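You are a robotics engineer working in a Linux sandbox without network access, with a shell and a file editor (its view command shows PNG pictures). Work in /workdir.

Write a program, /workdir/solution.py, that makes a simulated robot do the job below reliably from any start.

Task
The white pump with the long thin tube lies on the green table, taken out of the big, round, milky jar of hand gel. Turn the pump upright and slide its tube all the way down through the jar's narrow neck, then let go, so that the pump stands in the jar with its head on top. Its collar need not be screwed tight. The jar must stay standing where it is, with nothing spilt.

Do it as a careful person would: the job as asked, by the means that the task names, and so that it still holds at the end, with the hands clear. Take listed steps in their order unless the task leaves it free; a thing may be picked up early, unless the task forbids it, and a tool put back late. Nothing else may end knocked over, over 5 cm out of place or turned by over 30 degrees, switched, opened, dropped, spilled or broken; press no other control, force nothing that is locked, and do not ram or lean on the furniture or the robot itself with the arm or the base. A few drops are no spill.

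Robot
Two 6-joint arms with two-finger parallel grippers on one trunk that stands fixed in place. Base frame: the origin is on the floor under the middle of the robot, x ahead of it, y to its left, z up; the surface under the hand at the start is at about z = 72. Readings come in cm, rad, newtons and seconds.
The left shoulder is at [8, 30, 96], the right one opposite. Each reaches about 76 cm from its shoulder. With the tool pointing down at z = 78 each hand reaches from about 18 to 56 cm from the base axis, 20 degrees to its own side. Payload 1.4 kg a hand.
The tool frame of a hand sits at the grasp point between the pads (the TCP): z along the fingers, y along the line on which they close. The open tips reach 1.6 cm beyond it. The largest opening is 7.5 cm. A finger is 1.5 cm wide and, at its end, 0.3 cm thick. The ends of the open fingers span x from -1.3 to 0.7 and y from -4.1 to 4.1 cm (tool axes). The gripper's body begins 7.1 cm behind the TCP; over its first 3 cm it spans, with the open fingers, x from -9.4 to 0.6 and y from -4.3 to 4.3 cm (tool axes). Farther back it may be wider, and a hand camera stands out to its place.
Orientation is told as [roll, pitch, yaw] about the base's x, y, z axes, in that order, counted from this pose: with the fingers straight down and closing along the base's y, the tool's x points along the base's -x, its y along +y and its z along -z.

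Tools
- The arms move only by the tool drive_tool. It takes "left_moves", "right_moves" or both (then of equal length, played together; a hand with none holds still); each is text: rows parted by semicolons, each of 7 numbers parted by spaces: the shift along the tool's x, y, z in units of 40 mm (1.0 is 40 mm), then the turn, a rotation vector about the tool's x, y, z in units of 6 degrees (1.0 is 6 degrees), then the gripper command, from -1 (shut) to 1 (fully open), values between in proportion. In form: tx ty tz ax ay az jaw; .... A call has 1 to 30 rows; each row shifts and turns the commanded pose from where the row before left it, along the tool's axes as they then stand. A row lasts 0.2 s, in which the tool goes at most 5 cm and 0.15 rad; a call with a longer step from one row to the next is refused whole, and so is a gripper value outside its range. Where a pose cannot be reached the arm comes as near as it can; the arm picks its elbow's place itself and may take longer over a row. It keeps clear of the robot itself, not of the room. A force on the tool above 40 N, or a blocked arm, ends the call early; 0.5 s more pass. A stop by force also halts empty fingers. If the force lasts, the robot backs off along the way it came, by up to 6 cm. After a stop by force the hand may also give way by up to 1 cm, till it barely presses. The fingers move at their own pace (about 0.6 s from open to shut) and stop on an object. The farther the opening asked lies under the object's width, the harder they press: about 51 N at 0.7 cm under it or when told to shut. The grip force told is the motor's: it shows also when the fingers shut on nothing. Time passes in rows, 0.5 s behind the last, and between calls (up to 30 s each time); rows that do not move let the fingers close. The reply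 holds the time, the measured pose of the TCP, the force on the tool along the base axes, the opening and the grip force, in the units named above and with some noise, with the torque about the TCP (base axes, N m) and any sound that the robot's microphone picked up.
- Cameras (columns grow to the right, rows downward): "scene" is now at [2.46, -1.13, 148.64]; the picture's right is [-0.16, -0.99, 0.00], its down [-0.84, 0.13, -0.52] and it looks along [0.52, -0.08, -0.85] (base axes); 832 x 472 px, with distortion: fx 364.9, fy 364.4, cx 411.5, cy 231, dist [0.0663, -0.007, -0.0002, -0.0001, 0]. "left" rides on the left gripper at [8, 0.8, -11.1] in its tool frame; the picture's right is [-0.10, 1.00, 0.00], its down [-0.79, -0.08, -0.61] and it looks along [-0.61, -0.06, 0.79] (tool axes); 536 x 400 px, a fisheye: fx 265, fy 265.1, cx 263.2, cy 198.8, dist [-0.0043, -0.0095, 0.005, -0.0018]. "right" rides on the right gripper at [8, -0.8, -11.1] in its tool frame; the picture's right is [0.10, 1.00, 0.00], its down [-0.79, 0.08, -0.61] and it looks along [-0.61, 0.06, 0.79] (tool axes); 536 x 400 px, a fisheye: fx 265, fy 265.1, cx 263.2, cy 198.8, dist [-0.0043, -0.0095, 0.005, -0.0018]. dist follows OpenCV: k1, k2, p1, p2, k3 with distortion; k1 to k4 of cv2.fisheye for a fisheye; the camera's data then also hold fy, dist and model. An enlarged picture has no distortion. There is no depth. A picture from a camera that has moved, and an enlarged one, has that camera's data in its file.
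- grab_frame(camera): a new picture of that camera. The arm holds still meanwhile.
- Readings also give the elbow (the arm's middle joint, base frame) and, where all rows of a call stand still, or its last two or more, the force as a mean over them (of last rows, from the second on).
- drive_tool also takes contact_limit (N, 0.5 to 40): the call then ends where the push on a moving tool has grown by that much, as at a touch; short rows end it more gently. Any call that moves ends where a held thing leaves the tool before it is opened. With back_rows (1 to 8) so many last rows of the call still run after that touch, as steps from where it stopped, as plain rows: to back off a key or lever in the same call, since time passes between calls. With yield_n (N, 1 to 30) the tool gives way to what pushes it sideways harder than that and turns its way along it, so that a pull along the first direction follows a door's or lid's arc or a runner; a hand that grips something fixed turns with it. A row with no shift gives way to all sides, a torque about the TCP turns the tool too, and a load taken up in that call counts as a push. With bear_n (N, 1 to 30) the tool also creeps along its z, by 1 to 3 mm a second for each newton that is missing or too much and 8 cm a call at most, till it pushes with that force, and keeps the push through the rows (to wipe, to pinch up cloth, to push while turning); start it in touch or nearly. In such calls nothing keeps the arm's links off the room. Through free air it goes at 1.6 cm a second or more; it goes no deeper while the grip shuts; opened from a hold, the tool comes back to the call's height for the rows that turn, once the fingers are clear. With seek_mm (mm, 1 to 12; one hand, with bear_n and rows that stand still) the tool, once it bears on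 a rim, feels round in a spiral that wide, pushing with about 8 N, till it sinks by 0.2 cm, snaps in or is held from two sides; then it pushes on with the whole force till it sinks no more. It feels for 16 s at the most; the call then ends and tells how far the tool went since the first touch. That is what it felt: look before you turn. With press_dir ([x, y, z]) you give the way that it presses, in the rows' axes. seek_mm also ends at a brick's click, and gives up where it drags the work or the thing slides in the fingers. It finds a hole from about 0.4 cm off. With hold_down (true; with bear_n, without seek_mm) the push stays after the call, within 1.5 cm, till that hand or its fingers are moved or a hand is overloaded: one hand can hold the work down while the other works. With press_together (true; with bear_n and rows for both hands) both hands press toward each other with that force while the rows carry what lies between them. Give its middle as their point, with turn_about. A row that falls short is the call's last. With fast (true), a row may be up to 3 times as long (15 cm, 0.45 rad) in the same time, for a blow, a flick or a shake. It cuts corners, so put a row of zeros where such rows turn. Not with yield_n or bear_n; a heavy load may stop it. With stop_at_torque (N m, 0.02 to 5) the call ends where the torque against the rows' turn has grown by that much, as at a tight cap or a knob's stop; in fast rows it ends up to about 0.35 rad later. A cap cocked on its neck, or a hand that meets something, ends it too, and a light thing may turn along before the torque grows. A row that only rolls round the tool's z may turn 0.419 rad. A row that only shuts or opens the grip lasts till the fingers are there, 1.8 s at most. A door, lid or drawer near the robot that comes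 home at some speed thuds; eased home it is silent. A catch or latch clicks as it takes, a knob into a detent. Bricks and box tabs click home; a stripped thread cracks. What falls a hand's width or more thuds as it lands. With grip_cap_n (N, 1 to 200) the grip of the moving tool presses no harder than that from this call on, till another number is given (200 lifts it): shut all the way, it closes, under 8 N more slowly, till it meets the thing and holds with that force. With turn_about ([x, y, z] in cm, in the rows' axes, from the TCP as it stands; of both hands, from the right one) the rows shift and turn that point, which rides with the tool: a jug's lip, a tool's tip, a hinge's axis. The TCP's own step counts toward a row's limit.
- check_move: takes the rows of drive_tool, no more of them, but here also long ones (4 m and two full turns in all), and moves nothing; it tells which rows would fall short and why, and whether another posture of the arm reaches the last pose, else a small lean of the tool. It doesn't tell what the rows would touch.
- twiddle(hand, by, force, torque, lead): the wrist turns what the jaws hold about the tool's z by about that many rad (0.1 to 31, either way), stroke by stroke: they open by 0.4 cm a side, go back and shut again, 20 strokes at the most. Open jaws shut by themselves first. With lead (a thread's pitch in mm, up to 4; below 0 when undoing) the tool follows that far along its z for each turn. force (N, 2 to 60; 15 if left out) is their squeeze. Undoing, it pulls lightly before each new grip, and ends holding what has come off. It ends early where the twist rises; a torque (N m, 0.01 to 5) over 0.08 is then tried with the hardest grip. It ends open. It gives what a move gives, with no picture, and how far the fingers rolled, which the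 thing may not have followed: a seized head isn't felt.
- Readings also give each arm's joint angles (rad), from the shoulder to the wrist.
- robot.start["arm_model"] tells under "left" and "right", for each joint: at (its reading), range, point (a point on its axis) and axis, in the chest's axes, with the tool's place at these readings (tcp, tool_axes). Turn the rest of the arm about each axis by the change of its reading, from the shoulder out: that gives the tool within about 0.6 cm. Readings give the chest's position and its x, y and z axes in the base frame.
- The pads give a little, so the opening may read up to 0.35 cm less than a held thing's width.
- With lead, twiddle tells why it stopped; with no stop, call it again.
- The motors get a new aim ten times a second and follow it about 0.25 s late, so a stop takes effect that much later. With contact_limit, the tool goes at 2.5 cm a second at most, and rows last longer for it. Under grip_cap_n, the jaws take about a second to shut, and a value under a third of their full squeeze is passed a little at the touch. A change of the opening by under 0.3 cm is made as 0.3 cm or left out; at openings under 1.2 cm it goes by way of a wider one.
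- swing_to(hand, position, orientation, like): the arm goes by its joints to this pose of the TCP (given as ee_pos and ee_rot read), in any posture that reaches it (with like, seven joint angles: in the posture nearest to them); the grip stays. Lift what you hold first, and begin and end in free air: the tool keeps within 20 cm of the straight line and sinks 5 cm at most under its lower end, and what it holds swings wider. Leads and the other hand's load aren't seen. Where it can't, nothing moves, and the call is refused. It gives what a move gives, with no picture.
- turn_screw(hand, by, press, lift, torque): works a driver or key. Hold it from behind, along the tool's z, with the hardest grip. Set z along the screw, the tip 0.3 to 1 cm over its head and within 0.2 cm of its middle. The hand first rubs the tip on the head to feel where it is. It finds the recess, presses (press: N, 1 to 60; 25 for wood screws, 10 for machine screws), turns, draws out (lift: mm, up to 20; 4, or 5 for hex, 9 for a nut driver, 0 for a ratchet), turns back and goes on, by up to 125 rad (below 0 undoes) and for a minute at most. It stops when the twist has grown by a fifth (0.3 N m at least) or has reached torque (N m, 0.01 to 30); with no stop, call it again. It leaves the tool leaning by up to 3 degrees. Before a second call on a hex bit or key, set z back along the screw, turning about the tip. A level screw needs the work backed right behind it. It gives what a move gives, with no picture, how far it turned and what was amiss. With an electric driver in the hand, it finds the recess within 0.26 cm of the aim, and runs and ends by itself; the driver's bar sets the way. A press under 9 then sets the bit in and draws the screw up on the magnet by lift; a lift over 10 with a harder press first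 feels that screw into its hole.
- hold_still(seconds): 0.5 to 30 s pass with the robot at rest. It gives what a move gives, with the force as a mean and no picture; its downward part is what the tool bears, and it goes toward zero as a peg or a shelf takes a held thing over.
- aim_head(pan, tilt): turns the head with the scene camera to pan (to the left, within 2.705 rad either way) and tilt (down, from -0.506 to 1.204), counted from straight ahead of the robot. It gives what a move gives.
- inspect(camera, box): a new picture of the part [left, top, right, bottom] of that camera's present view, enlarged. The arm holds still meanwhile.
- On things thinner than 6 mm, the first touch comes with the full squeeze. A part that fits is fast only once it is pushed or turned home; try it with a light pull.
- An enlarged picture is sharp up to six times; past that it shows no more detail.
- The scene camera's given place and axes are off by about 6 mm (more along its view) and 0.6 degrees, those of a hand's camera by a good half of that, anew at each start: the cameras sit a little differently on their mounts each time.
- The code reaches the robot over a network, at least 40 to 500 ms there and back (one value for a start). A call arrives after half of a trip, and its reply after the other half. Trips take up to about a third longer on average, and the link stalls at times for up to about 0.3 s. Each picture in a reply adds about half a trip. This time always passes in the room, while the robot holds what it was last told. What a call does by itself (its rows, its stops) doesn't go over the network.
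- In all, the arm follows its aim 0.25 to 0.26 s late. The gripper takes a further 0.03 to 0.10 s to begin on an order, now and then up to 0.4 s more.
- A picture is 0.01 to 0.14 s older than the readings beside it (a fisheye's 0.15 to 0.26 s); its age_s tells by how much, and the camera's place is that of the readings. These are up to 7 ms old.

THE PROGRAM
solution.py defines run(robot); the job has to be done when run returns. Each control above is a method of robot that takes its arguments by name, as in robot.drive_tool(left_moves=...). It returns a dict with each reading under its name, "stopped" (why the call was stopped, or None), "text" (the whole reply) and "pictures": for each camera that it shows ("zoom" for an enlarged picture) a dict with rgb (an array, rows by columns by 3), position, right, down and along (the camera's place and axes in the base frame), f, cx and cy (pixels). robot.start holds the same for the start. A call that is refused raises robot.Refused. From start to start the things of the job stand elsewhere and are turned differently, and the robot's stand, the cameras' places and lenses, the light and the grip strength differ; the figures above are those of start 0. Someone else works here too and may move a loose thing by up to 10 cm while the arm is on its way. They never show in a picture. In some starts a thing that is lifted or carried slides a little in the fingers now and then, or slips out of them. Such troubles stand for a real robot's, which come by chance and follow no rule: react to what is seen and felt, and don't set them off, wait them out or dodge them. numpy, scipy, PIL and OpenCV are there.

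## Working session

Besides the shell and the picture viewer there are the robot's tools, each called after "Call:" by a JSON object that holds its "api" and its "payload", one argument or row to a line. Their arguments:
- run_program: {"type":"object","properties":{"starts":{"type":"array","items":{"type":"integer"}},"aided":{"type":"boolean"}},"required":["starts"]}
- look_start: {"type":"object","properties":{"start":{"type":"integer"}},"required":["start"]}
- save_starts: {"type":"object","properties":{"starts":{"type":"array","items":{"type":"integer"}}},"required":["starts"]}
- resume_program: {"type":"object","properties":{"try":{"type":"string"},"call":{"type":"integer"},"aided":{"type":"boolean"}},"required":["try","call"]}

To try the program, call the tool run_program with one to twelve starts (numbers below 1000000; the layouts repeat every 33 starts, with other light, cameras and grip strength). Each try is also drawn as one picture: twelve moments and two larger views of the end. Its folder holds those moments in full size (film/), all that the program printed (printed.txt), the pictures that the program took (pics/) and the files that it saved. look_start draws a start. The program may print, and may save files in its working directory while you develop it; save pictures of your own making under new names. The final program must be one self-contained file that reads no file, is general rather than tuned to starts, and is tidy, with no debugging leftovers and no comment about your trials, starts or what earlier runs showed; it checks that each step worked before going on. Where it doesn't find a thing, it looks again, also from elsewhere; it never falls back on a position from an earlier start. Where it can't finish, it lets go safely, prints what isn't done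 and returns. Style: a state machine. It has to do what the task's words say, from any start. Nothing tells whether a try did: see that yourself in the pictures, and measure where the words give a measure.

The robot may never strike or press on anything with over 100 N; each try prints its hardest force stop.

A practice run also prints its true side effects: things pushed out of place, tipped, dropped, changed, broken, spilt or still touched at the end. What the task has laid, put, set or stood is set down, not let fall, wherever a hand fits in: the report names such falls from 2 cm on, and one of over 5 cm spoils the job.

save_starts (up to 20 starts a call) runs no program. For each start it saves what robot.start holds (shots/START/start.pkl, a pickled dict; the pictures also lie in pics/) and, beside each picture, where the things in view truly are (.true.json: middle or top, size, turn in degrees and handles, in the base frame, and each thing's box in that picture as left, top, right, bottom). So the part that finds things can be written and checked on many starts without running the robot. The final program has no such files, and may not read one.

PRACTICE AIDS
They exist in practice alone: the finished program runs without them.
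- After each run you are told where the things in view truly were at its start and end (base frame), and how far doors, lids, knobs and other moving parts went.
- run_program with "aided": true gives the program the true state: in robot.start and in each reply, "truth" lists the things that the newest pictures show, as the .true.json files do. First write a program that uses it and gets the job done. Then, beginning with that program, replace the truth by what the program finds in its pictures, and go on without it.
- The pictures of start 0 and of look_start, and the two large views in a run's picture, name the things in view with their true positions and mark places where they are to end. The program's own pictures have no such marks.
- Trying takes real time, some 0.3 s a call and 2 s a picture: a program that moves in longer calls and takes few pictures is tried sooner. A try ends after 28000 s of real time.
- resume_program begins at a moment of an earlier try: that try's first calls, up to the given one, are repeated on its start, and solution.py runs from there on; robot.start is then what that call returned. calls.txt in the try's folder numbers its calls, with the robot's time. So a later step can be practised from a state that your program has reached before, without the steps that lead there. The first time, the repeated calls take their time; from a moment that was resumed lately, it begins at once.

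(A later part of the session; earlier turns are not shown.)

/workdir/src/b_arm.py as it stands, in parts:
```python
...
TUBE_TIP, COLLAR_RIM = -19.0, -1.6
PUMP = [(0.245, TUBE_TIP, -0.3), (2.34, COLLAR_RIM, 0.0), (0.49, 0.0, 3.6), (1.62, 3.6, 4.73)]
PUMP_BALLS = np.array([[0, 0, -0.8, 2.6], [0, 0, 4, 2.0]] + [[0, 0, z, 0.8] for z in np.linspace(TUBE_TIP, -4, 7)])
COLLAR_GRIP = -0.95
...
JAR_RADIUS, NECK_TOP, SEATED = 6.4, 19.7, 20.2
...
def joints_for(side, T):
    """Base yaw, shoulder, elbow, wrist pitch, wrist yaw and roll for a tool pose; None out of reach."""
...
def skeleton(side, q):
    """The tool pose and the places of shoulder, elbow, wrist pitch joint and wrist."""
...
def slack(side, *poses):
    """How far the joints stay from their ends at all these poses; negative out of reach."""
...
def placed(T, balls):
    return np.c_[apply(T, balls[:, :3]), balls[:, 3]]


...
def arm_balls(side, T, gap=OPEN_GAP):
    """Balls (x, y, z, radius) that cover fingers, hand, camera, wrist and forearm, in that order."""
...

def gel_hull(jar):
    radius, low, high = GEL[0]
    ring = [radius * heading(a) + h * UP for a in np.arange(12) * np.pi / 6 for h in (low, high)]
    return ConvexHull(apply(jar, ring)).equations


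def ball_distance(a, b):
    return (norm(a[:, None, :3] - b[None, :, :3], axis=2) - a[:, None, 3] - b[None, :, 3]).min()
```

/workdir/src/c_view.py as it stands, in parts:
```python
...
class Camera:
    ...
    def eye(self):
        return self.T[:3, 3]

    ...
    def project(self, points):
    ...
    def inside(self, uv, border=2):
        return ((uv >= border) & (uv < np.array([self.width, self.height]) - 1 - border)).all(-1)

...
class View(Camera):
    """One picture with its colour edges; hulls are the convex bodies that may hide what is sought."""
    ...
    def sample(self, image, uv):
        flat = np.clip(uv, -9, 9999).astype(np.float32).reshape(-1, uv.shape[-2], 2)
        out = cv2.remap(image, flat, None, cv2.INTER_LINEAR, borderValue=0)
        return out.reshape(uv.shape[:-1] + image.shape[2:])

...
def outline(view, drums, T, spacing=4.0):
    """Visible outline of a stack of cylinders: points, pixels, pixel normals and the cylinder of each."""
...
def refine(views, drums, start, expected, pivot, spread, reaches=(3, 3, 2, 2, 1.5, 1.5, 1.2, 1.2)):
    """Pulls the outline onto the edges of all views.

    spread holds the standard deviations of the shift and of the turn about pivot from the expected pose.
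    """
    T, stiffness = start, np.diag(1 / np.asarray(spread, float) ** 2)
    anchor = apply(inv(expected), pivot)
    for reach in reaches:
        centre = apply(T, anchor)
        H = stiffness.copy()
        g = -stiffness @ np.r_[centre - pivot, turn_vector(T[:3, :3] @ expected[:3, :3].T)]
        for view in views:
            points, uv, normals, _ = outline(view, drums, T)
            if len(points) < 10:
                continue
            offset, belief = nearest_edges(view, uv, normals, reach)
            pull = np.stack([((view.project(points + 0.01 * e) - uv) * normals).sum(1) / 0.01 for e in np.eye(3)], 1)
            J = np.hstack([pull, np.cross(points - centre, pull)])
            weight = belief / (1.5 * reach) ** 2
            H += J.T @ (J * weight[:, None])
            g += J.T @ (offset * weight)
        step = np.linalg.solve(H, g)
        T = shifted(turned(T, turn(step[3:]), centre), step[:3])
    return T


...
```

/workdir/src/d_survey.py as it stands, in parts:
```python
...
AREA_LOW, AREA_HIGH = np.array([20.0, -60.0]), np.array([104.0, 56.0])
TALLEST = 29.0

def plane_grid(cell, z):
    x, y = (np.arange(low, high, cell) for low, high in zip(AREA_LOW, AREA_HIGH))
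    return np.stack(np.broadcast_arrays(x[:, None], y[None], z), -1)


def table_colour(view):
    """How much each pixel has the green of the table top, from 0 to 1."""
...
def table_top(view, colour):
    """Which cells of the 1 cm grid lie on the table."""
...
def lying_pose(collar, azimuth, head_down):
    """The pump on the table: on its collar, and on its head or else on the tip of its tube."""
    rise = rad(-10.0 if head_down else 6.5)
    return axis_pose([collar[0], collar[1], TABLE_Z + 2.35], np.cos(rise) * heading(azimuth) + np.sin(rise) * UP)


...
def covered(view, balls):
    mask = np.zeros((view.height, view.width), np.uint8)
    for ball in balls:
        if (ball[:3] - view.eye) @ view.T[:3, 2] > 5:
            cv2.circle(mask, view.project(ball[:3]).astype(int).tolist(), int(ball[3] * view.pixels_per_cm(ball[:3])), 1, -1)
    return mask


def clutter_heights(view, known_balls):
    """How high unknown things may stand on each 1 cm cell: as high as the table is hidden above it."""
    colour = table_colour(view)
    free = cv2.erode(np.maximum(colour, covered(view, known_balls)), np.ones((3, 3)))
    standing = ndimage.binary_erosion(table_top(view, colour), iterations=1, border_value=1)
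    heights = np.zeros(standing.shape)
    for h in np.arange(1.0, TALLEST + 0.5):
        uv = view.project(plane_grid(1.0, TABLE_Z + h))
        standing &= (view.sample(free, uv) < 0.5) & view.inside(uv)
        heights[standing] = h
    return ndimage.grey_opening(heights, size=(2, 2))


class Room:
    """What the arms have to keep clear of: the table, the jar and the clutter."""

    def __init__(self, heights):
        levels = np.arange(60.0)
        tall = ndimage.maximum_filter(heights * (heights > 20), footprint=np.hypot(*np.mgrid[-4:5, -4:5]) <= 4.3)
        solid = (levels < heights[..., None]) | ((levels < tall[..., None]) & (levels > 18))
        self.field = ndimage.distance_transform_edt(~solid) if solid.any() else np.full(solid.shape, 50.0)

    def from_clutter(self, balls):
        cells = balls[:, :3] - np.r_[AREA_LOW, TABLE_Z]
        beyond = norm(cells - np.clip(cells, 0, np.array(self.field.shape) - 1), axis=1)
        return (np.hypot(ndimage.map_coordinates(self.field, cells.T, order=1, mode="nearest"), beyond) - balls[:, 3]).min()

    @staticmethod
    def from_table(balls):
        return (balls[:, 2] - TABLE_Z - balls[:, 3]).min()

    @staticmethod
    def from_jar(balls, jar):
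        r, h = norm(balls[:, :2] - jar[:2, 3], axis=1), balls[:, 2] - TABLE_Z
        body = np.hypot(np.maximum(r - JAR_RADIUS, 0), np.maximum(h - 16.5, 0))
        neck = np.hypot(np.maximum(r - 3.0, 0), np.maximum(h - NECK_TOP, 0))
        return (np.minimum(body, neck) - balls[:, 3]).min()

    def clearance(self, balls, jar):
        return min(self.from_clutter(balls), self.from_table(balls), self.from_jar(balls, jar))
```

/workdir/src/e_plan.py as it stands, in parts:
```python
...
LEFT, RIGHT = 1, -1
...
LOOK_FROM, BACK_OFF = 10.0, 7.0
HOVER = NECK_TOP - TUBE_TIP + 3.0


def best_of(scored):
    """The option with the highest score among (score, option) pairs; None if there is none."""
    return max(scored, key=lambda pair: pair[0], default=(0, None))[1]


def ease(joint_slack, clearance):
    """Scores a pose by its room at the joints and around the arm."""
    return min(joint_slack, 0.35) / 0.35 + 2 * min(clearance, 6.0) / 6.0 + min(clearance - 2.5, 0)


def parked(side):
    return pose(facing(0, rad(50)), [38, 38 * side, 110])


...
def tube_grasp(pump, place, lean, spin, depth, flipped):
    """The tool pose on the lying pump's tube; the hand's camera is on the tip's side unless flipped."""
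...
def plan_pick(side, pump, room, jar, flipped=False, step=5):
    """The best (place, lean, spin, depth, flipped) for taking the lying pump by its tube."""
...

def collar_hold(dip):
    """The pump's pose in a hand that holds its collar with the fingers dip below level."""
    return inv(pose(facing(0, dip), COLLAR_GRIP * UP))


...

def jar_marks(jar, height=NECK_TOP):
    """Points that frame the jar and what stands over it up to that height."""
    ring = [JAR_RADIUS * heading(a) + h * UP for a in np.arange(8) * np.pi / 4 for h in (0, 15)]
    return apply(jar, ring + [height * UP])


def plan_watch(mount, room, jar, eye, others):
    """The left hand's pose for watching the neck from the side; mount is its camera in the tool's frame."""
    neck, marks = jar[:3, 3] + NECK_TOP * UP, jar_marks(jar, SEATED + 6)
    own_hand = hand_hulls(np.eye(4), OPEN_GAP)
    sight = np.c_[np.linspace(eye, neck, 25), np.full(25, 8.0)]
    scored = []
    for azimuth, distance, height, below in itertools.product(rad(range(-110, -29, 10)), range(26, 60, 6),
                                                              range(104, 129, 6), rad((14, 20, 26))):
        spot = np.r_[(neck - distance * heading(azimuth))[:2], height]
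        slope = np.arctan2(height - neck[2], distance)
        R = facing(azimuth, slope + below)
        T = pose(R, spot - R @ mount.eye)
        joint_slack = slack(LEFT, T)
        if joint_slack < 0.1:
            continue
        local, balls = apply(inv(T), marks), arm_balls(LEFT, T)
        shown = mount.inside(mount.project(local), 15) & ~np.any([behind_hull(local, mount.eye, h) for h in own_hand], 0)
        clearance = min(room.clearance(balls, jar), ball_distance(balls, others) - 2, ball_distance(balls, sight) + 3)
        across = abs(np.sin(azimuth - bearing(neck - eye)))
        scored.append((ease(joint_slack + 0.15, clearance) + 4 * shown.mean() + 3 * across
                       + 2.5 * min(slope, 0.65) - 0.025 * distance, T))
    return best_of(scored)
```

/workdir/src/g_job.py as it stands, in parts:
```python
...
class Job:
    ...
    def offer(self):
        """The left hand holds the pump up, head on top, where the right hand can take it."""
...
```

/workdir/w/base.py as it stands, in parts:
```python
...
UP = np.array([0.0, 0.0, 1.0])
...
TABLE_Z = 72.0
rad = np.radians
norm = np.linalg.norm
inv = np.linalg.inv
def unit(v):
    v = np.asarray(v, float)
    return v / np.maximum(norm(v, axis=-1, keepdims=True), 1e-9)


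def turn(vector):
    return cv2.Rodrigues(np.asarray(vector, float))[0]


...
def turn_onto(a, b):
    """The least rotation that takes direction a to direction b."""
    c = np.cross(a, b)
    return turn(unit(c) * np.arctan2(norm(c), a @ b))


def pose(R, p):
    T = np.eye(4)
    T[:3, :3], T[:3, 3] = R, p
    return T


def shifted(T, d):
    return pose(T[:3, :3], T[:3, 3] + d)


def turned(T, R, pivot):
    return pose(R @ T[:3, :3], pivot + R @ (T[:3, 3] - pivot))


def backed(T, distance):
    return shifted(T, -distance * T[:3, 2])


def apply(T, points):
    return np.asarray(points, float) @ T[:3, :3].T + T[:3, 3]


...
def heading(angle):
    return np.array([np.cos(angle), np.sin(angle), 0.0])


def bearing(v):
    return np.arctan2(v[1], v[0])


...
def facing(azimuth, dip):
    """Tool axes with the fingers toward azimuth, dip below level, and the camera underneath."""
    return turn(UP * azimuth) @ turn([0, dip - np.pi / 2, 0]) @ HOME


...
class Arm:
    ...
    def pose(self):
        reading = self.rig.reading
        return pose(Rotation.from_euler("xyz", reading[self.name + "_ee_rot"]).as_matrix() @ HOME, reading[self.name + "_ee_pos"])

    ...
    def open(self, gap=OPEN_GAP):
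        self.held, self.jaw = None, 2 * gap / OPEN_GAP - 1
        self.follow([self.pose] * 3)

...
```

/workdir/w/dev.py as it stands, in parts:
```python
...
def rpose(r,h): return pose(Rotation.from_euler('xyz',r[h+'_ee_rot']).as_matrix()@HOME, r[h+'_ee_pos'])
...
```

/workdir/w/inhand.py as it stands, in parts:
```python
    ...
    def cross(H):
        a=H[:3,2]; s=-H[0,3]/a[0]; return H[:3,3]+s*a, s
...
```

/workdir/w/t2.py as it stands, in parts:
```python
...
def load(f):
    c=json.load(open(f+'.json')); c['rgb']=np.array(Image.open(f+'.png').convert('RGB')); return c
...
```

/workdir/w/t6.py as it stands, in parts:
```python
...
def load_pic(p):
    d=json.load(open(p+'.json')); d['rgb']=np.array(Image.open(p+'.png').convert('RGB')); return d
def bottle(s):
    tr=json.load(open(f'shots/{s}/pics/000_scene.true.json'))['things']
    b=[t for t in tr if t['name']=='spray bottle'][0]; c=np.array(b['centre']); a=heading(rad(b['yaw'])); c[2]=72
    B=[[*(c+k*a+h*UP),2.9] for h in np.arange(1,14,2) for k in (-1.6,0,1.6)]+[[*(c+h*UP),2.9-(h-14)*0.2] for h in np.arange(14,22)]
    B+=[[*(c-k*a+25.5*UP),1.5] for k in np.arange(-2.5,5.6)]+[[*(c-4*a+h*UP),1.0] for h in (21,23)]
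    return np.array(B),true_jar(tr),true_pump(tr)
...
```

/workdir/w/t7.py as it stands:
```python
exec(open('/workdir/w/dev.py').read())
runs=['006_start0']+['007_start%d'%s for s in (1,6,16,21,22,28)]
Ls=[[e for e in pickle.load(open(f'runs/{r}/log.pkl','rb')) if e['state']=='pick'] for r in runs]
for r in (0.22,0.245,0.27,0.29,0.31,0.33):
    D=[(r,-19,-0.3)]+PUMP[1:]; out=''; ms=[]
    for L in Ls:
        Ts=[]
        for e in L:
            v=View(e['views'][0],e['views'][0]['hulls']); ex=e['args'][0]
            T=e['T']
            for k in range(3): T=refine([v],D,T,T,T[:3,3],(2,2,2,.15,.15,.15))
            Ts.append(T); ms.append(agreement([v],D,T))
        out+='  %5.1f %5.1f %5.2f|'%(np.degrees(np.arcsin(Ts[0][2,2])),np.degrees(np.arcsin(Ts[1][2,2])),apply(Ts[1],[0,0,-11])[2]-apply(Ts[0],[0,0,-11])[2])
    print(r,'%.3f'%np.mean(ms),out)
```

```bash
cd /workdir && python3 - <<'EOF'
import re
def sub(f,a,b,n=1):
    s=open(f).read(); assert a in s,(f,a); open(f,'w').write(s.replace(a,b,n))
sub('src/b_arm.py','PUMP = [(0.245,','PUMP = [(0.23,')
sub('src/b_arm.py','''def gel_hull(jar):''','''def forearm_hulls(side, T):
    """The same for wrist and forearm."""
    q = joints_for(side, T)
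    if q is None:
        return []
    _, elbow, pitch_joint, wrist = skeleton(side, q)[1]
    corners = 4.5 * unit(list(itertools.product((-1, 1), repeat=3)) + list(np.eye(3)) + list(-np.eye(3)))
    return [ConvexHull(np.vstack([pitch_joint + corners, end + corners])).equations for end in (elbow, wrist)]


def gel_hull(jar):''')
sub('src/c_view.py','''            points, uv, normals, _ = outline(view, drums, T)
            if len(points) < 10:''','''            points, uv, normals, parts = outline(view, drums, T)
            if len(points) < 10:''')
sub('src/c_view.py','''            J = np.hstack([pull, np.cross(points - centre, pull)])
            weight = belief / (1.5 * reach) ** 2
            H += J.T @ (J * weight[:, None])
            g += J.T @ (offset * weight)
''','''            J = np.c_[pull, np.cross(points - centre, pull), offset]
            weight = belief / (1.5 * reach) ** 2
            # Shading changes how wide the thin tube looks, so its width is left free.
            outward = unit(apply(inv(T), points) * [1, 1, 0]) @ T[:3, :3].T
            swell = (pull * outward).sum(1) * (np.array(drums)[parts, 0] < 0.3)
            coupling = J.T @ (swell * weight)
            normal = J.T @ (J * weight[:, None]) - np.outer(coupling, coupling) / (swell ** 2 @ weight + 0.08 ** -2)
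            H += normal[:6, :6]
            g += normal[:6, 6]
''')
s=open('src/d_survey.py').read()
i=s.index('def clutter_heights'); j=s.index('    @staticmethod\n    def from_table')
s=s[:i]+'''def around(cells, distance):
    """The columns of the grid within distance of these cells."""
    return (cells.any() & (ndimage.distance_transform_edt(~cells) <= distance))[..., None]


class Room:
    """What the arms have to keep clear of: the table, the jar and the clutter.

    Clutter may stand on each 1 cm cell as high as the table is hidden above it. Tall things may overhang,
    and clear ones show only in part.
    """

    def __init__(self, view, known_balls):
        colour = table_colour(view)
        top = table_top(view, colour)
        free = cv2.erode(np.maximum(colour, covered(view, known_balls)), np.ones((3, 3)))
        levels = np.arange(60)
        hidden = np.zeros(top.shape + levels.shape, bool)
        for h in range(TALLEST):
            uv = view.project(plane_grid(1.0, TABLE_Z + h + 1))
            hidden[..., h] = (view.sample(free, uv) < 0.5) & view.inside(uv)
        heights = np.logical_and.accumulate(hidden, 2).sum(2) * ndimage.binary_erosion(top, border_value=1)
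        heights = ndimage.grey_opening(heights, size=(2, 2))
        solid = (levels < heights[..., None]) | (hidden & around(heights > 20, 5.5) & (levels > 18))
        glass = around(heights > 3, 3.0) & (levels < CLEAR_TALLEST)
        self.fields = [ndimage.distance_transform_edt(~cells) if cells.any() else np.full(cells.shape, 50.0)
                       for cells in (solid, solid | glass)]
        self.edge_distance = ndimage.distance_transform_edt(np.pad(top, 1))[1:-1, 1:-1]

    def from_clutter(self, balls, with_glass=False):
        field = self.fields[with_glass]
        cells = balls[:, :3] - np.r_[AREA_LOW, TABLE_Z]
        beyond = norm(cells - np.clip(cells, 0, np.array(field.shape) - 1), axis=1)
        return (np.hypot(ndimage.map_coordinates(field, cells.T, order=1, mode="nearest"), beyond) - balls[:, 3]).min()

    def from_edge(self, points):
        """How far in from the table's edge these points lie."""
        return ndimage.map_coordinates(self.edge_distance, (points[:, :2] - AREA_LOW).T, order=1).min()

'''+s[j:]
s=s.replace('TALLEST = 29.0','TALLEST, CLEAR_TALLEST = 28, 16')
open('src/d_survey.py','w').write(s)

s=open('src/e_plan.py').read()
s=s.replace('''HOVER = NECK_TOP - TUBE_TIP + 3.0
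''','''HOVER = NECK_TOP - TUBE_TIP + 3.0
HOOK_TILT = rad(13)
''')
s=s.replace('''    return pose(facing(0, rad(50)), [38, 38 * side, 110])''','''    return pose(facing(0, rad(35)), [40, 40 * side, 119])''')
i=s.index('def collar_hold'); j=s.index('def jar_marks')
s=s[:i]+'''def plan_lay(side, held, room, jar):
    """A tool pose that lays the held pump on a free spot, if possible where the left hand can pick it up well."""
    scored = []
    for collar, azimuth in itertools.product(plane_grid(6.0, TABLE_Z).reshape(-1, 3), rad(range(0, 360, 20))):
        pump = lying_pose(collar, azimuth, True)
        balls = placed(pump, PUMP_BALLS)
        free = min(room.from_edge(balls) - 4, room.from_clutter(balls, True), room.from_jar(balls, jar) - 3)
        if free < 1:
            continue
        rolls = [pump @ pose(turn(UP * roll), 0) @ inv(held) for roll in rad(range(0, 360, 15))]
        for T in (T for T in rolls if T[2, 2] < -0.4 and abs(T[2, 1]) < 0.4):
            joint_slack = slack(side, T, shifted(T, 6 * UP))
            if joint_slack > 0.1:
                balls = arm_balls(side, T)
                clearance = min(free, room.from_clutter(balls, True), room.from_jar(balls, jar))
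                handy = slack(LEFT, tube_grasp(pump, -11, rad(10), 0, 0, False))
                scored.append((ease(joint_slack, clearance) + 3 * np.clip(handy, 0, 0.35) - abs(T[2, 1]), T))
    return best_of(scored)


def collar_hold(dip):
    """The pump's pose in a hand that holds its collar with the fingers dip below level."""
    return inv(pose(facing(0, dip), COLLAR_GRIP * UP))


def holding(held, top, axis, azimuth):
    """The tool pose that puts the held pump's collar at top and its axis along axis, the fingers toward azimuth."""
    R = turn_onto(held[:3, 2], UP)
    R = turn_onto(UP, axis) @ turn(UP * (azimuth + np.pi / 2 - bearing(R[:, 1]))) @ R
    return pose(R, top - R @ held[:3, 3])


def leaning(tilt, way):
    return np.cos(tilt) * UP + np.sin(tilt) * heading(way)


def over_jar(held, jar, azimuth, height):
    return holding(held, jar[:3, 3] + height * UP, UP, azimuth)


def at_neck(held, jar, azimuth, way, offset, height, tilt):
    """The tool pose with the collar's rim that high over the neck, shifted and tilted toward way."""
    rim = jar[:3, 3] + offset * heading(way) + (NECK_TOP + height) * UP
    return holding(held, rim - COLLAR_RIM * leaning(tilt, way), leaning(tilt, way), azimuth)


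def plan_insertion(holds, room, jar, eye):
    """The best (hold, azimuth) for the right hand to lower the pump with, coming from aside of the eye."""
    scored = []
    for held, aside in itertools.product(holds, rad(range(30, 126, 5))):
        azimuth = bearing(jar[:3, 3] - eye) + aside
        poses = [over_jar(held, jar, azimuth, h) for h in (SEATED - 0.5, SEATED + 9, HOVER + 1)]
        poses.append(backed(poses[0], BACK_OFF - 2))
        joint_slack = slack(RIGHT, *poses)
        if joint_slack < 0.03:
            continue
        balls = np.vstack([arm_balls(RIGHT, T) for T in poses[::3]])
        clearance = min(room.from_clutter(balls, True) + 1, room.from_jar(balls[8:16], jar) + 3)
        dip = -np.arcsin(poses[0][2, 2])
        scored.append((ease(joint_slack, clearance) + 0.9 * min(aside, 1.1) - 0.8 * abs(dip - rad(25)), (held, azimuth)))
    return best_of(scored)


def plan_hook(held, room, jar, azimuth):
    """Toward where the collar is best tilted to hook it over the neck."""
    scored = []
    for aside in rad(range(-135, 181, 45)):
        poses = [at_neck(held, jar, azimuth, azimuth + aside, 0.6, height, HOOK_TILT) for height in (2, -0.5)]
        clearance = room.from_clutter(arm_balls(RIGHT, poses[1]), True) + 1
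        scored.append((ease(2 * slack(RIGHT, *poses), clearance) - 0.2 * abs(aside), azimuth + aside))
    return best_of(scored)


def plan_handover(held, hold, room, jar):
    """Poses of the left hand, which has the pump as held, and of the right hand, which is to take it as hold."""
    offers = []
    for top in itertools.product((46, 51, 56), (-6, 0, 6, 12), (112, 116)):
        inland = min(room.from_edge(np.array([top])), 15) / 15
        for azimuth, tilt in itertools.product(rad(range(-85, -10, 15)), rad((-12, 0, 12, 24, 40, 56))):
            give = holding(held, np.array(top, float), leaning(tilt, azimuth), azimuth)
            joint_slack = slack(LEFT, give, backed(give, BACK_OFF))
            if joint_slack > 0.12:
                balls = np.vstack([arm_balls(LEFT, give, 0.5), placed(give @ held, PUMP_BALLS)])
                score = ease(joint_slack, room.clearance(balls, jar)) + inland - 0.8 * abs(tilt) - 0.03 * top[2]
                offers.append((score, give, azimuth))
    scored = []
    for score, give, toward in sorted(offers, key=lambda offer: -offer[0])[:120]:
        pump, giver = give @ held, arm_balls(LEFT, give)
        for azimuth in rad(range(20, 101, 10)):
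            take = holding(hold, pump[:3, 3], pump[:3, 2], azimuth)
            joint_slack = slack(RIGHT, take, backed(take, LOOK_FROM))
            if joint_slack > 0.12:
                balls = arm_balls(RIGHT, take)
                clearance = min(room.clearance(np.vstack([balls, arm_balls(RIGHT, backed(take, LOOK_FROM))]), jar),
                                ball_distance(balls, giver) + 2)
                scored.append((score + ease(joint_slack, clearance) - 0.4 * abs(azimuth - toward - rad(120)), (give, take)))
    return best_of(scored)


'''+s[j:]
s=s.replace('ball_distance(balls, others) - 2,','ball_distance(balls, others) - 6,')
open('src/e_plan.py','w').write(s)
EOF
cat > w/t9.py <<'EOF'
exec(open('/workdir/w/t6.py').read().split("if __name__")[0])
print('parked',slack(1,parked(1)),slack(-1,parked(-1)))
for run in sys.argv[1:]:
    s=int(run.split('start')[1]); B,J,P=bottle(s)
    L=pickle.load(open(f'runs/{run}/log.pkl','rb')); st=L[0]['reading']
    v=View(load_pic(sorted(glob.glob(f'runs/{run}/pics/*scene.png'))[1][:-4]))
    balls=[arm_balls(k,rpose(st,h))+[0,0,0,2] for k,h in ((1,'left'),(-1,'right'))]
    Je=L[1]['jar']; t=[time.time()]
    room=Room(v,np.vstack(balls+[placed(Je,np.array([[0,0,h,7.5] for h in (1,5,10,15)])),placed(P,PUMP_BALLS+[0,0,0,1.2])])); t.append(time.time())
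    hold,az=plan_insertion([collar_hold(d) for d in rad(range(-5,41,5))],room,Je,v.eye); t.append(time.time())
    ps=[over_jar(hold,J,az,h) for h in (SEATED,HOVER)]; way=plan_hook(hold,room,Je,az)
    b=arm_balls(RIGHT,ps[0]); hk=at_neck(hold,J,az,way,.6,0,HOOK_TILT)
    print(run,J[:2,3],'dip %.0f az %.0f sl %.2f cl %.1f true %.1f cam z %.1f hook %.0f sl %.2f true %.1f'%(np.degrees(-np.arcsin(hold[2,2])),np.degrees(az),slack(RIGHT,*ps),room.from_clutter(b,True),ball_distance(b,B),b[14,2]-2.1,np.degrees(way-az),slack(RIGHT,hk),ball_distance(arm_balls(RIGHT,hk),B)),b[14,:2])
    g=plan_pick(LEFT,P,room,Je); held=inv(tube_grasp(P,*g))@P; t.append(time.time())
    for sw in (0,45,80):
        h=turned(held,turn([0,rad(sw),0]),np.zeros(3)); pl=plan_handover(h,hold,room,Je)
        if pl is None: print('   none',sw); continue
        give,take=pl; print('   sw',sw,h[:3,2],(give@h)[:3,3],(give@h)[:2,2],'az %.0f %.0f'%(np.degrees(bearing(give[:3,1]))-90,np.degrees(bearing(take[:3,2]))),'%.1f'%ball_distance(arm_balls(1,give,.5),arm_balls(-1,take)))
    t.append(time.time())
    for side,h in ((1,held),(-1,hold)):
        T=plan_lay(side,h,room,Je); print('   lay',side,None if T is None else ((T@h)[:3,3],(T@h)[:3,2],T[:3,2]))
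    t.append(time.time()); print('   ',np.diff(t))
EOF
python3 w/t9.py 006_start0 007_start{1,6,16,21,22,28}; sed -i 's/for r in (0.22.*/for r in (0.21,0.23,0.245):/' w/t7.py; python3 w/t7.py
```

```text
parked 0.511525632052346 0.511525632052346
006_start0 [50.3 -5.2] dip 35 az 68 sl 0.45 cl 2.0 true 6.7 cam z 89.0 hook 0 sl 0.95 true 6.9 [ 45.52 -18.9 ]
   sw 0 [-1. -0. -0.] [ 51.   6. 112.] [-0.  0.] az -70 50 3.4
   sw 45 [-0.71 -0.    0.71] [ 56.  -6. 112.] [ 0.22 -0.6 ] az -70 64 10.1
   none 80
   lay 1 (array([56.  , 18.  , 74.35]), array([ 0.75,  0.63, -0.17]), array([-0.07, -0.18, -0.98]))
   lay -1 (array([ 62.  , -18.  ,  74.35]), array([-0.17, -0.97, -0.17]), array([ 0.26,  0.67, -0.69]))
    [0.17 0.19 0.17 2.18 2.34]
007_start1 [ 74.  -11.6] dip 5 az 36 sl -1.00 cl 2.0 true 3.8 cam z 81.8 hook 0 sl 0.57 true 4.9 [ 64.39 -19.61]
   sw 0 [-0.98 -0.    0.17] [ 56.   6. 112.] [ 0.16 -0.13] az -40 80 5.6
   sw 45 [-0.57 -0.    0.82] [ 56.   6. 112.] [ 0.75 -0.35] az -25 78 9.6
   none 80
   lay 1 (array([56.  , 12.  , 74.35]), array([ 0.75,  0.63, -0.17]), array([ 0.1 , -0.12, -0.99]))
   lay -1 (array([44.  ,  0.  , 74.35]), array([-0.75,  0.63, -0.17]), array([ 0.25, -0.1 , -0.96]))
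    [0.14 0.12 0.21 2.13 2.53]
007_start6 [43.5 -1.6] dip 40 az 78 sl 0.30 cl 3.0 true 6.0 cam z 90.3 hook 0 sl 0.86 true 5.8 [ 41.29 -15.89]
   sw 0 [-1.   -0.    0.09] [ 56.  -6. 112.] [ 0. -0.] az -85 30 2.1
   sw 45 [-0.64 -0.    0.77] [ 46.   0. 116.] [ 0.37 -0.53] az -55 79 7.6
   none 80
   lay 1 (array([56.  , 24.  , 74.35]), array([ 0.75,  0.63, -0.17]), array([-0.02, -0.11, -0.99]))
   lay -1 (array([ 32.  , -54.  ,  74.35]), array([-0.93, -0.34, -0.17]), array([ 0.7 ,  0.32, -0.64]))
    [0.16 0.21 0.3  1.54 2.77]
007_start16 [60.5 -6.3] dip 25 az 24 sl 0.69 cl 1.5 true 6.4 cam z 86.5 hook 0 sl 1.07 true 7.6 [ 47.79 -12.78]
   sw 0 [-1.  0. -0.] [ 56.   6. 112.] [-0.  0.] az -70 50 3.5
   sw 45 [-0.71  0.    0.71] [ 56.  -6. 112.] [ 0.22 -0.6 ] az -70 51 10.2
   none 80
   lay 1 (array([50.  , 12.  , 74.35]), array([-0.17, -0.97, -0.17]), array([ 0.12,  0.15, -0.98]))
   lay -1 (array([50.  , 12.  , 74.35]), array([-0.93,  0.34, -0.17]), array([ 0.59, -0.05, -0.81]))
    [0.14 0.16 0.32 2.13 2.37]
007_start21 [ 46.2 -11.4] dip 40 az 61 sl 0.45 cl 3.3 true 5.0 cam z 90.3 hook -45 sl 0.91 true 7.2 [ 39.86 -24.4 ]
   sw 0 [-1.  0.  0.] [ 46.   6. 112.] [-0.  0.] az -70 50 3.4
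   sw 45 [-0.71  0.    0.71] [ 56.  -6. 112.] [ 0.22 -0.6 ] az -70 67 10.1
   none 80
   lay 1 (array([56.  , 18.  , 74.35]), array([ 0.75,  0.63, -0.17]), array([-0.02, -0.24, -0.97]))
   lay -1 (array([ 32.  , -54.  ,  74.35]), array([-0.93, -0.34, -0.17]), array([ 0.7 ,  0.32, -0.64]))
    [0.14 0.2  0.27 1.52 2.67]
007_start22 [42.6 -3.2] dip 35 az 85 sl 0.33 cl 2.0 true 5.3 cam z 89.0 hook 0 sl 0.90 true 6.7 [ 42.04 -17.7 ]
   sw 0 [-1.  0.  0.] [ 51.   6. 112.] [-0.  0.] az -70 50 3.4
   sw 45 [-0.71  0.    0.71] [ 56.  -6. 112.] [ 0.22 -0.6 ] az -70 64 10.1
   none 80
   lay 1 (array([56.  , 24.  , 74.35]), array([ 0.75,  0.63, -0.17]), array([-0.15, -0.09, -0.98]))
   lay -1 (array([ 32.  , -54.  ,  74.35]), array([-0.93, -0.34, -0.17]), array([ 0.56,  0.5 , -0.66]))
    [0.3  0.23 0.29 1.83 2.38]
007_start28 [64.1 -0.5] dip 15 az 49 sl 0.38 cl 4.6 true 12.0 cam z 84.1 hook 0 sl 0.80 true 14.4 [ 55.84 -11.3 ]
   sw 0 [-1.  0. -0.] [ 46.  -6. 112.] [ 0. -0.] az -70 70 2.3
   sw 45 [-0.71  0.    0.71] [ 46.  -6. 112.] [ 0.22 -0.6 ] az -70 53 8.0
   none 80
   lay 1 (array([44.  , -6.  , 74.35]), array([ 0.17, -0.97, -0.17]), array([ 0.11,  0.19, -0.98]))
   lay -1 (array([44.  , -6.  , 74.35]), array([ 0.17, -0.97, -0.17]), array([-0.24,  0.38, -0.89]))
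    [0.14 0.14 0.27 2.44 2.61]
0.21 0.724   -10.6  -8.9 -0.19|   -9.7  -7.9 -0.31|   -9.6  -6.4 -0.86|  -10.3  -6.0 -1.00|   -3.0  -0.3 -0.47|  -12.8  -4.1 -1.87|   -5.4  -6.2  0.05|
0.23 0.714   -10.6  -8.9 -0.18|   -9.8  -7.9 -0.31|   -9.5  -6.4 -0.84|  -10.3  -5.9 -1.01|   -3.0  -0.2 -0.47|  -12.8  -4.2 -1.87|   -5.4  -6.2  0.03|
0.245 0.697   -10.6  -8.8 -0.22|   -9.7  -7.8 -0.32|   -9.5  -6.5 -0.82|  -10.3  -3.7 -1.39|   -3.0  -0.2 -0.46|  -12.8  -4.1 -1.91|   -5.4  -6.2  0.07|
```

```bash
cd /workdir && ls src w && cat mk.sh && cat src/a_geom.py src/b_arm.py
```

```text
src:
a_geom.py
b_arm.py
c_view.py
d_survey.py
e_plan.py
f_rig.py
g_job.py
z_debug.py

w:
base.py
crop.png
dev.py
e1.py
e2.py
exp_head.py
inhand.py
kin.py
o1.png
o2.png
out.png
plan1.py
sheet.png
sheet.py
sheet0.png
sheet1.png
sheet2.png
sheet3.png
sheet4.png
show.py
sol_v1.py
t1.py
t2.py
t3.py
t4.py
t5.py
t6.py
t7.py
t8.py
t9.py
#!/bin/bash
cd /workdir
if [ "$1" = final ]; then cat src/[a-y]_*.py > solution.py; else cat src/[a-z]_*.py > solution.py; fi
python3 -c "import ast;ast.parse(open('solution.py').read())"; wc -l solution.py; date
"""Puts the pump back into the jar of hand gel.

The left hand takes the lying pump by its tube and holds it up; the right hand takes it by the collar and
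lowers it through the neck, watched by the head camera and the left hand's camera. The arms' readings are
only roughly true, so every approach goes by outlines fitted to pictures.
"""

import copy
import itertools

import cv2
import numpy as np
from scipy import ndimage
from scipy.spatial import ConvexHull
from scipy.spatial.transform import Rotation

# ---------------------------------------------------------------- geometry (cm, rad)

UP = np.array([0.0, 0.0, 1.0])
HOME = np.diag([-1.0, 1.0, -1.0])
TABLE_Z = 72.0
rad = np.radians
norm = np.linalg.norm
inv = np.linalg.inv


def unit(v):
    v = np.asarray(v, float)
    return v / np.maximum(norm(v, axis=-1, keepdims=True), 1e-9)


def turn(vector):
    return cv2.Rodrigues(np.asarray(vector, float))[0]


def turn_vector(R):
    return Rotation.from_matrix(R).as_rotvec()


def turn_onto(a, b):
    """The least rotation that takes direction a to direction b."""
    c = np.cross(a, b)
    return turn(unit(c) * np.arctan2(norm(c), a @ b))


def pose(R, p):
    T = np.eye(4)
    T[:3, :3], T[:3, 3] = R, p
    return T


def shifted(T, d):
    return pose(T[:3, :3], T[:3, 3] + d)


def turned(T, R, pivot):
    return pose(R @ T[:3, :3], pivot + R @ (T[:3, 3] - pivot))


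def backed(T, distance):
    return shifted(T, -distance * T[:3, 2])


def apply(T, points):
    return np.asarray(points, float) @ T[:3, :3].T + T[:3, 3]


def axis_pose(point, axis):
    """Pose of a round body: its z runs along the axis."""
    return pose(turn_onto(UP, unit(axis)), point)


def heading(angle):
    return np.array([np.cos(angle), np.sin(angle), 0.0])


def bearing(v):
    return np.arctan2(v[1], v[0])


def angle_between(a, b):
    return np.arccos(np.clip(unit(a) @ unit(b), -1, 1))


def wrap(angle):
    return (angle + np.pi) % (2 * np.pi) - np.pi


def facing(azimuth, dip):
    """Tool axes with the fingers toward azimuth, dip below level, and the camera underneath."""
    return turn(UP * azimuth) @ turn([0, dip - np.pi / 2, 0]) @ HOME


def straight(A, B, step=2.0, swing=0.1):
    w, d = turn_vector(A[:3, :3].T @ B[:3, :3]), B[:3, 3] - A[:3, 3]
    n = int(max(1, np.ceil(norm(d) / step), np.ceil(norm(w) / swing)))
    return [pose(A[:3, :3] @ turn(w * k / n), A[:3, 3] + d * k / n) for k in range(1, n + 1)]


# ---------------------------------------------------------------- shapes of the things and of the arms

# Cylinders (radius, from, to) along the pump's axis, counted from the collar's top toward the head.
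TUBE_TIP, COLLAR_RIM = -19.0, -1.6
PUMP = [(0.23, TUBE_TIP, -0.3), (2.34, COLLAR_RIM, 0.0), (0.49, 0.0, 3.6), (1.62, 3.6, 4.73)]
PUMP_BALLS = np.array([[0, 0, -0.8, 2.6], [0, 0, 4, 2.0]] + [[0, 0, z, 0.8] for z in np.linspace(TUBE_TIP, -4, 7)])
COLLAR_GRIP = -0.95

# The gel in the jar, counted from the jar's foot; the clear shoulder and neck above it hardly show.
GEL = [(6.22, 0.3, 15.1)]
JAR_RADIUS, NECK_TOP, SEATED = 6.4, 19.7, 20.2

UPPER_ARM, FOREARM, ELBOW_OFFSET = 26.4, np.hypot(24.5, 6.0), np.arctan2(6.0, 24.5)
WRIST_LINK, WRIST_TO_TOOL = 7.4, np.array([4.4, 0.0, 16.63])
JOINT_LOW = np.array([-2.5, -1.535, ELBOW_OFFSET, -1.535, -1.535, -2.059])
JOINT_HIGH = np.array([2.5, 2.059, 3.054, 1.535, 1.535, 2.059])
OPEN_GAP = 7.5


def arm_base(side):
    return np.array([6.0, 30.0 * side, 96.0])


def joints_for(side, T):
    """Base yaw, shoulder, elbow, wrist pitch, wrist yaw and roll for a tool pose; None out of reach."""
    x, z = T[:3, 0], T[:3, 2]
    wrist = apply(T, -WRIST_TO_TOOL) - arm_base(side)
    yaw = bearing(wrist)
    out, left = heading(yaw), heading(yaw + np.pi / 2)
    pitch = np.arctan2(-z[2], z @ out)
    r, h = wrist @ out - 2 - WRIST_LINK * np.cos(pitch), wrist[2] + WRIST_LINK * np.sin(pitch)
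    d = np.hypot(r, h)
    if not 5 < d < UPPER_ARM + FOREARM:
        return None
    shoulder = np.arctan2(r, h) - np.arccos((UPPER_ARM ** 2 + d * d - FOREARM ** 2) / (2 * UPPER_ARM * d))
    elbow = np.arccos((d * d - UPPER_ARM ** 2 - FOREARM ** 2) / (2 * UPPER_ARM * FOREARM)) + ELBOW_OFFSET
    under = -np.sin(pitch) * out - np.cos(pitch) * UP
    return np.array([yaw, shoulder, elbow, pitch - shoulder - elbow + np.pi / 2,
                     np.arcsin(np.clip(z @ left, -1, 1)), np.arctan2(-under @ T[:3, 1], under @ x)])


def skeleton(side, q):
    """The tool pose and the places of shoulder, elbow, wrist pitch joint and wrist."""
    out = heading(q[0])

    def dipped(angle):
        return np.cos(angle) * out - np.sin(angle) * UP

    pitch = q[1] + q[2] + q[3] - np.pi / 2
    chain = np.cumsum([arm_base(side) + 2 * out, UPPER_ARM * dipped(q[1] - np.pi / 2),
                       FOREARM * dipped(q[1] + q[2] - np.pi / 2 - ELBOW_OFFSET), WRIST_LINK * dipped(pitch)], 0)
    R = facing(q[0], pitch) @ turn([-q[4], 0, 0]) @ turn([0, 0, q[5]])
    return pose(R, chain[3] + R @ WRIST_TO_TOOL), chain


def slack(side, *poses):
    """How far the joints stay from their ends at all these poses; negative out of reach."""
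    least = np.inf
    for T in poses:
        q = joints_for(side, T)
        if q is None:
            return -1.0
        least = min(least, (q - JOINT_LOW).min(), (JOINT_HIGH - q).min())
    return least


def joint_path(side, A, B, step=3.0, swing=0.12):
    """Tool poses on the way from A to B when all joints turn evenly."""
    qa, qb = joints_for(side, A), joints_for(side, B)
    if qa is None or qb is None:
        return straight(A, B, step, swing)
    poses = [skeleton(side, qa + (qb - qa) * k)[0] for k in np.linspace(0, 1, 9)]
    need = max(max(norm(a[:3, 3] - b[:3, 3]) / step, norm(turn_vector(a[:3, :3].T @ b[:3, :3])) / swing)
               for a, b in zip(poses, poses[1:]))
    return [skeleton(side, qa + (qb - qa) * k)[0] for k in np.linspace(0, 1, int(8 * need) + 2)[1:]]


def placed(T, balls):
    return np.c_[apply(T, balls[:, :3]), balls[:, 3]]


def finger_balls(gap):
    return np.array([[x, s * (gap / 2 + y), z, r] for s in (-1, 1) for x, y, z, r in
                     ((-0.3, 0.2, 0.7, 1.0), (-0.9, 0.5, -2.2, 1.8), (-1.5, 0.6, -5.8, 2.3), (-5.5, 0.6, -6.2, 2.3))])


def arm_balls(side, T, gap=OPEN_GAP):
    """Balls (x, y, z, radius) that cover fingers, hand, camera, wrist and forearm, in that order."""
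    hand = np.array([[-1.8, 2.4, -9, 2.7], [-1.8, -2.4, -9, 2.7], [-7, 2.4, -9, 2.9], [-7, -2.4, -9, 2.9],
                     [-4.4, 0, -13, 3.6], [-4.4, 0, -17, 4.0], [8.4, 0.8 * side, -11.8, 2.1], [3.5, 0, -12.5, 1.6]])
    balls = placed(T, np.vstack([finger_balls(gap), hand]))
    q = joints_for(side, T)
    if q is None:
        return balls
    _, elbow, pitch_joint, wrist = skeleton(side, q)[1]
    links = [(wrist + pitch_joint) / 2] + [pitch_joint + k * (elbow - pitch_joint) for k in np.linspace(0, 1, 6)]
    return np.vstack([balls, np.c_[links, np.full(len(links), 4.5)]])


def hand_hulls(T, gap):
    """Plane equations of the convex parts of a hand, to tell what they hide."""
    parts = [[(x, y, z) for x in (-9.4, 1.0) for y in (-5.0, 5.0) for z in (-7.1, -10.5)],
             [(x, y, z) for x in (-7.8, -1.0) for y in (-3.4, 3.4) for z in (-10.5, -22.0)]]
    for s in (-1, 1):
        inner = s * (gap / 2 + 0.03)
        parts.append([(x, inner + s * y, 1.7) for x in (-0.9, 0.7) for y in (0, 0.4)]
                     + [(x, inner + s * y, -7.1) for x in (-8.0, 0.8) for y in (0, 2.2)])
    return [ConvexHull(apply(T, part)).equations for part in parts]


def forearm_hulls(side, T):
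    """The same for wrist and forearm."""
    q = joints_for(side, T)
    if q is None:
        return []
    _, elbow, pitch_joint, wrist = skeleton(side, q)[1]
    corners = 4.5 * unit(list(itertools.product((-1, 1), repeat=3)) + list(np.eye(3)) + list(-np.eye(3)))
    return [ConvexHull(np.vstack([pitch_joint + corners, end + corners])).equations for end in (elbow, wrist)]


def gel_hull(jar):
    radius, low, high = GEL[0]
    ring = [radius * heading(a) + h * UP for a in np.arange(12) * np.pi / 6 for h in (low, high)]
    return ConvexHull(apply(jar, ring)).equations


def ball_distance(a, b):
    return (norm(a[:, None, :3] - b[None, :, :3], axis=2) - a[:, None, 3] - b[None, :, 3]).min()
```

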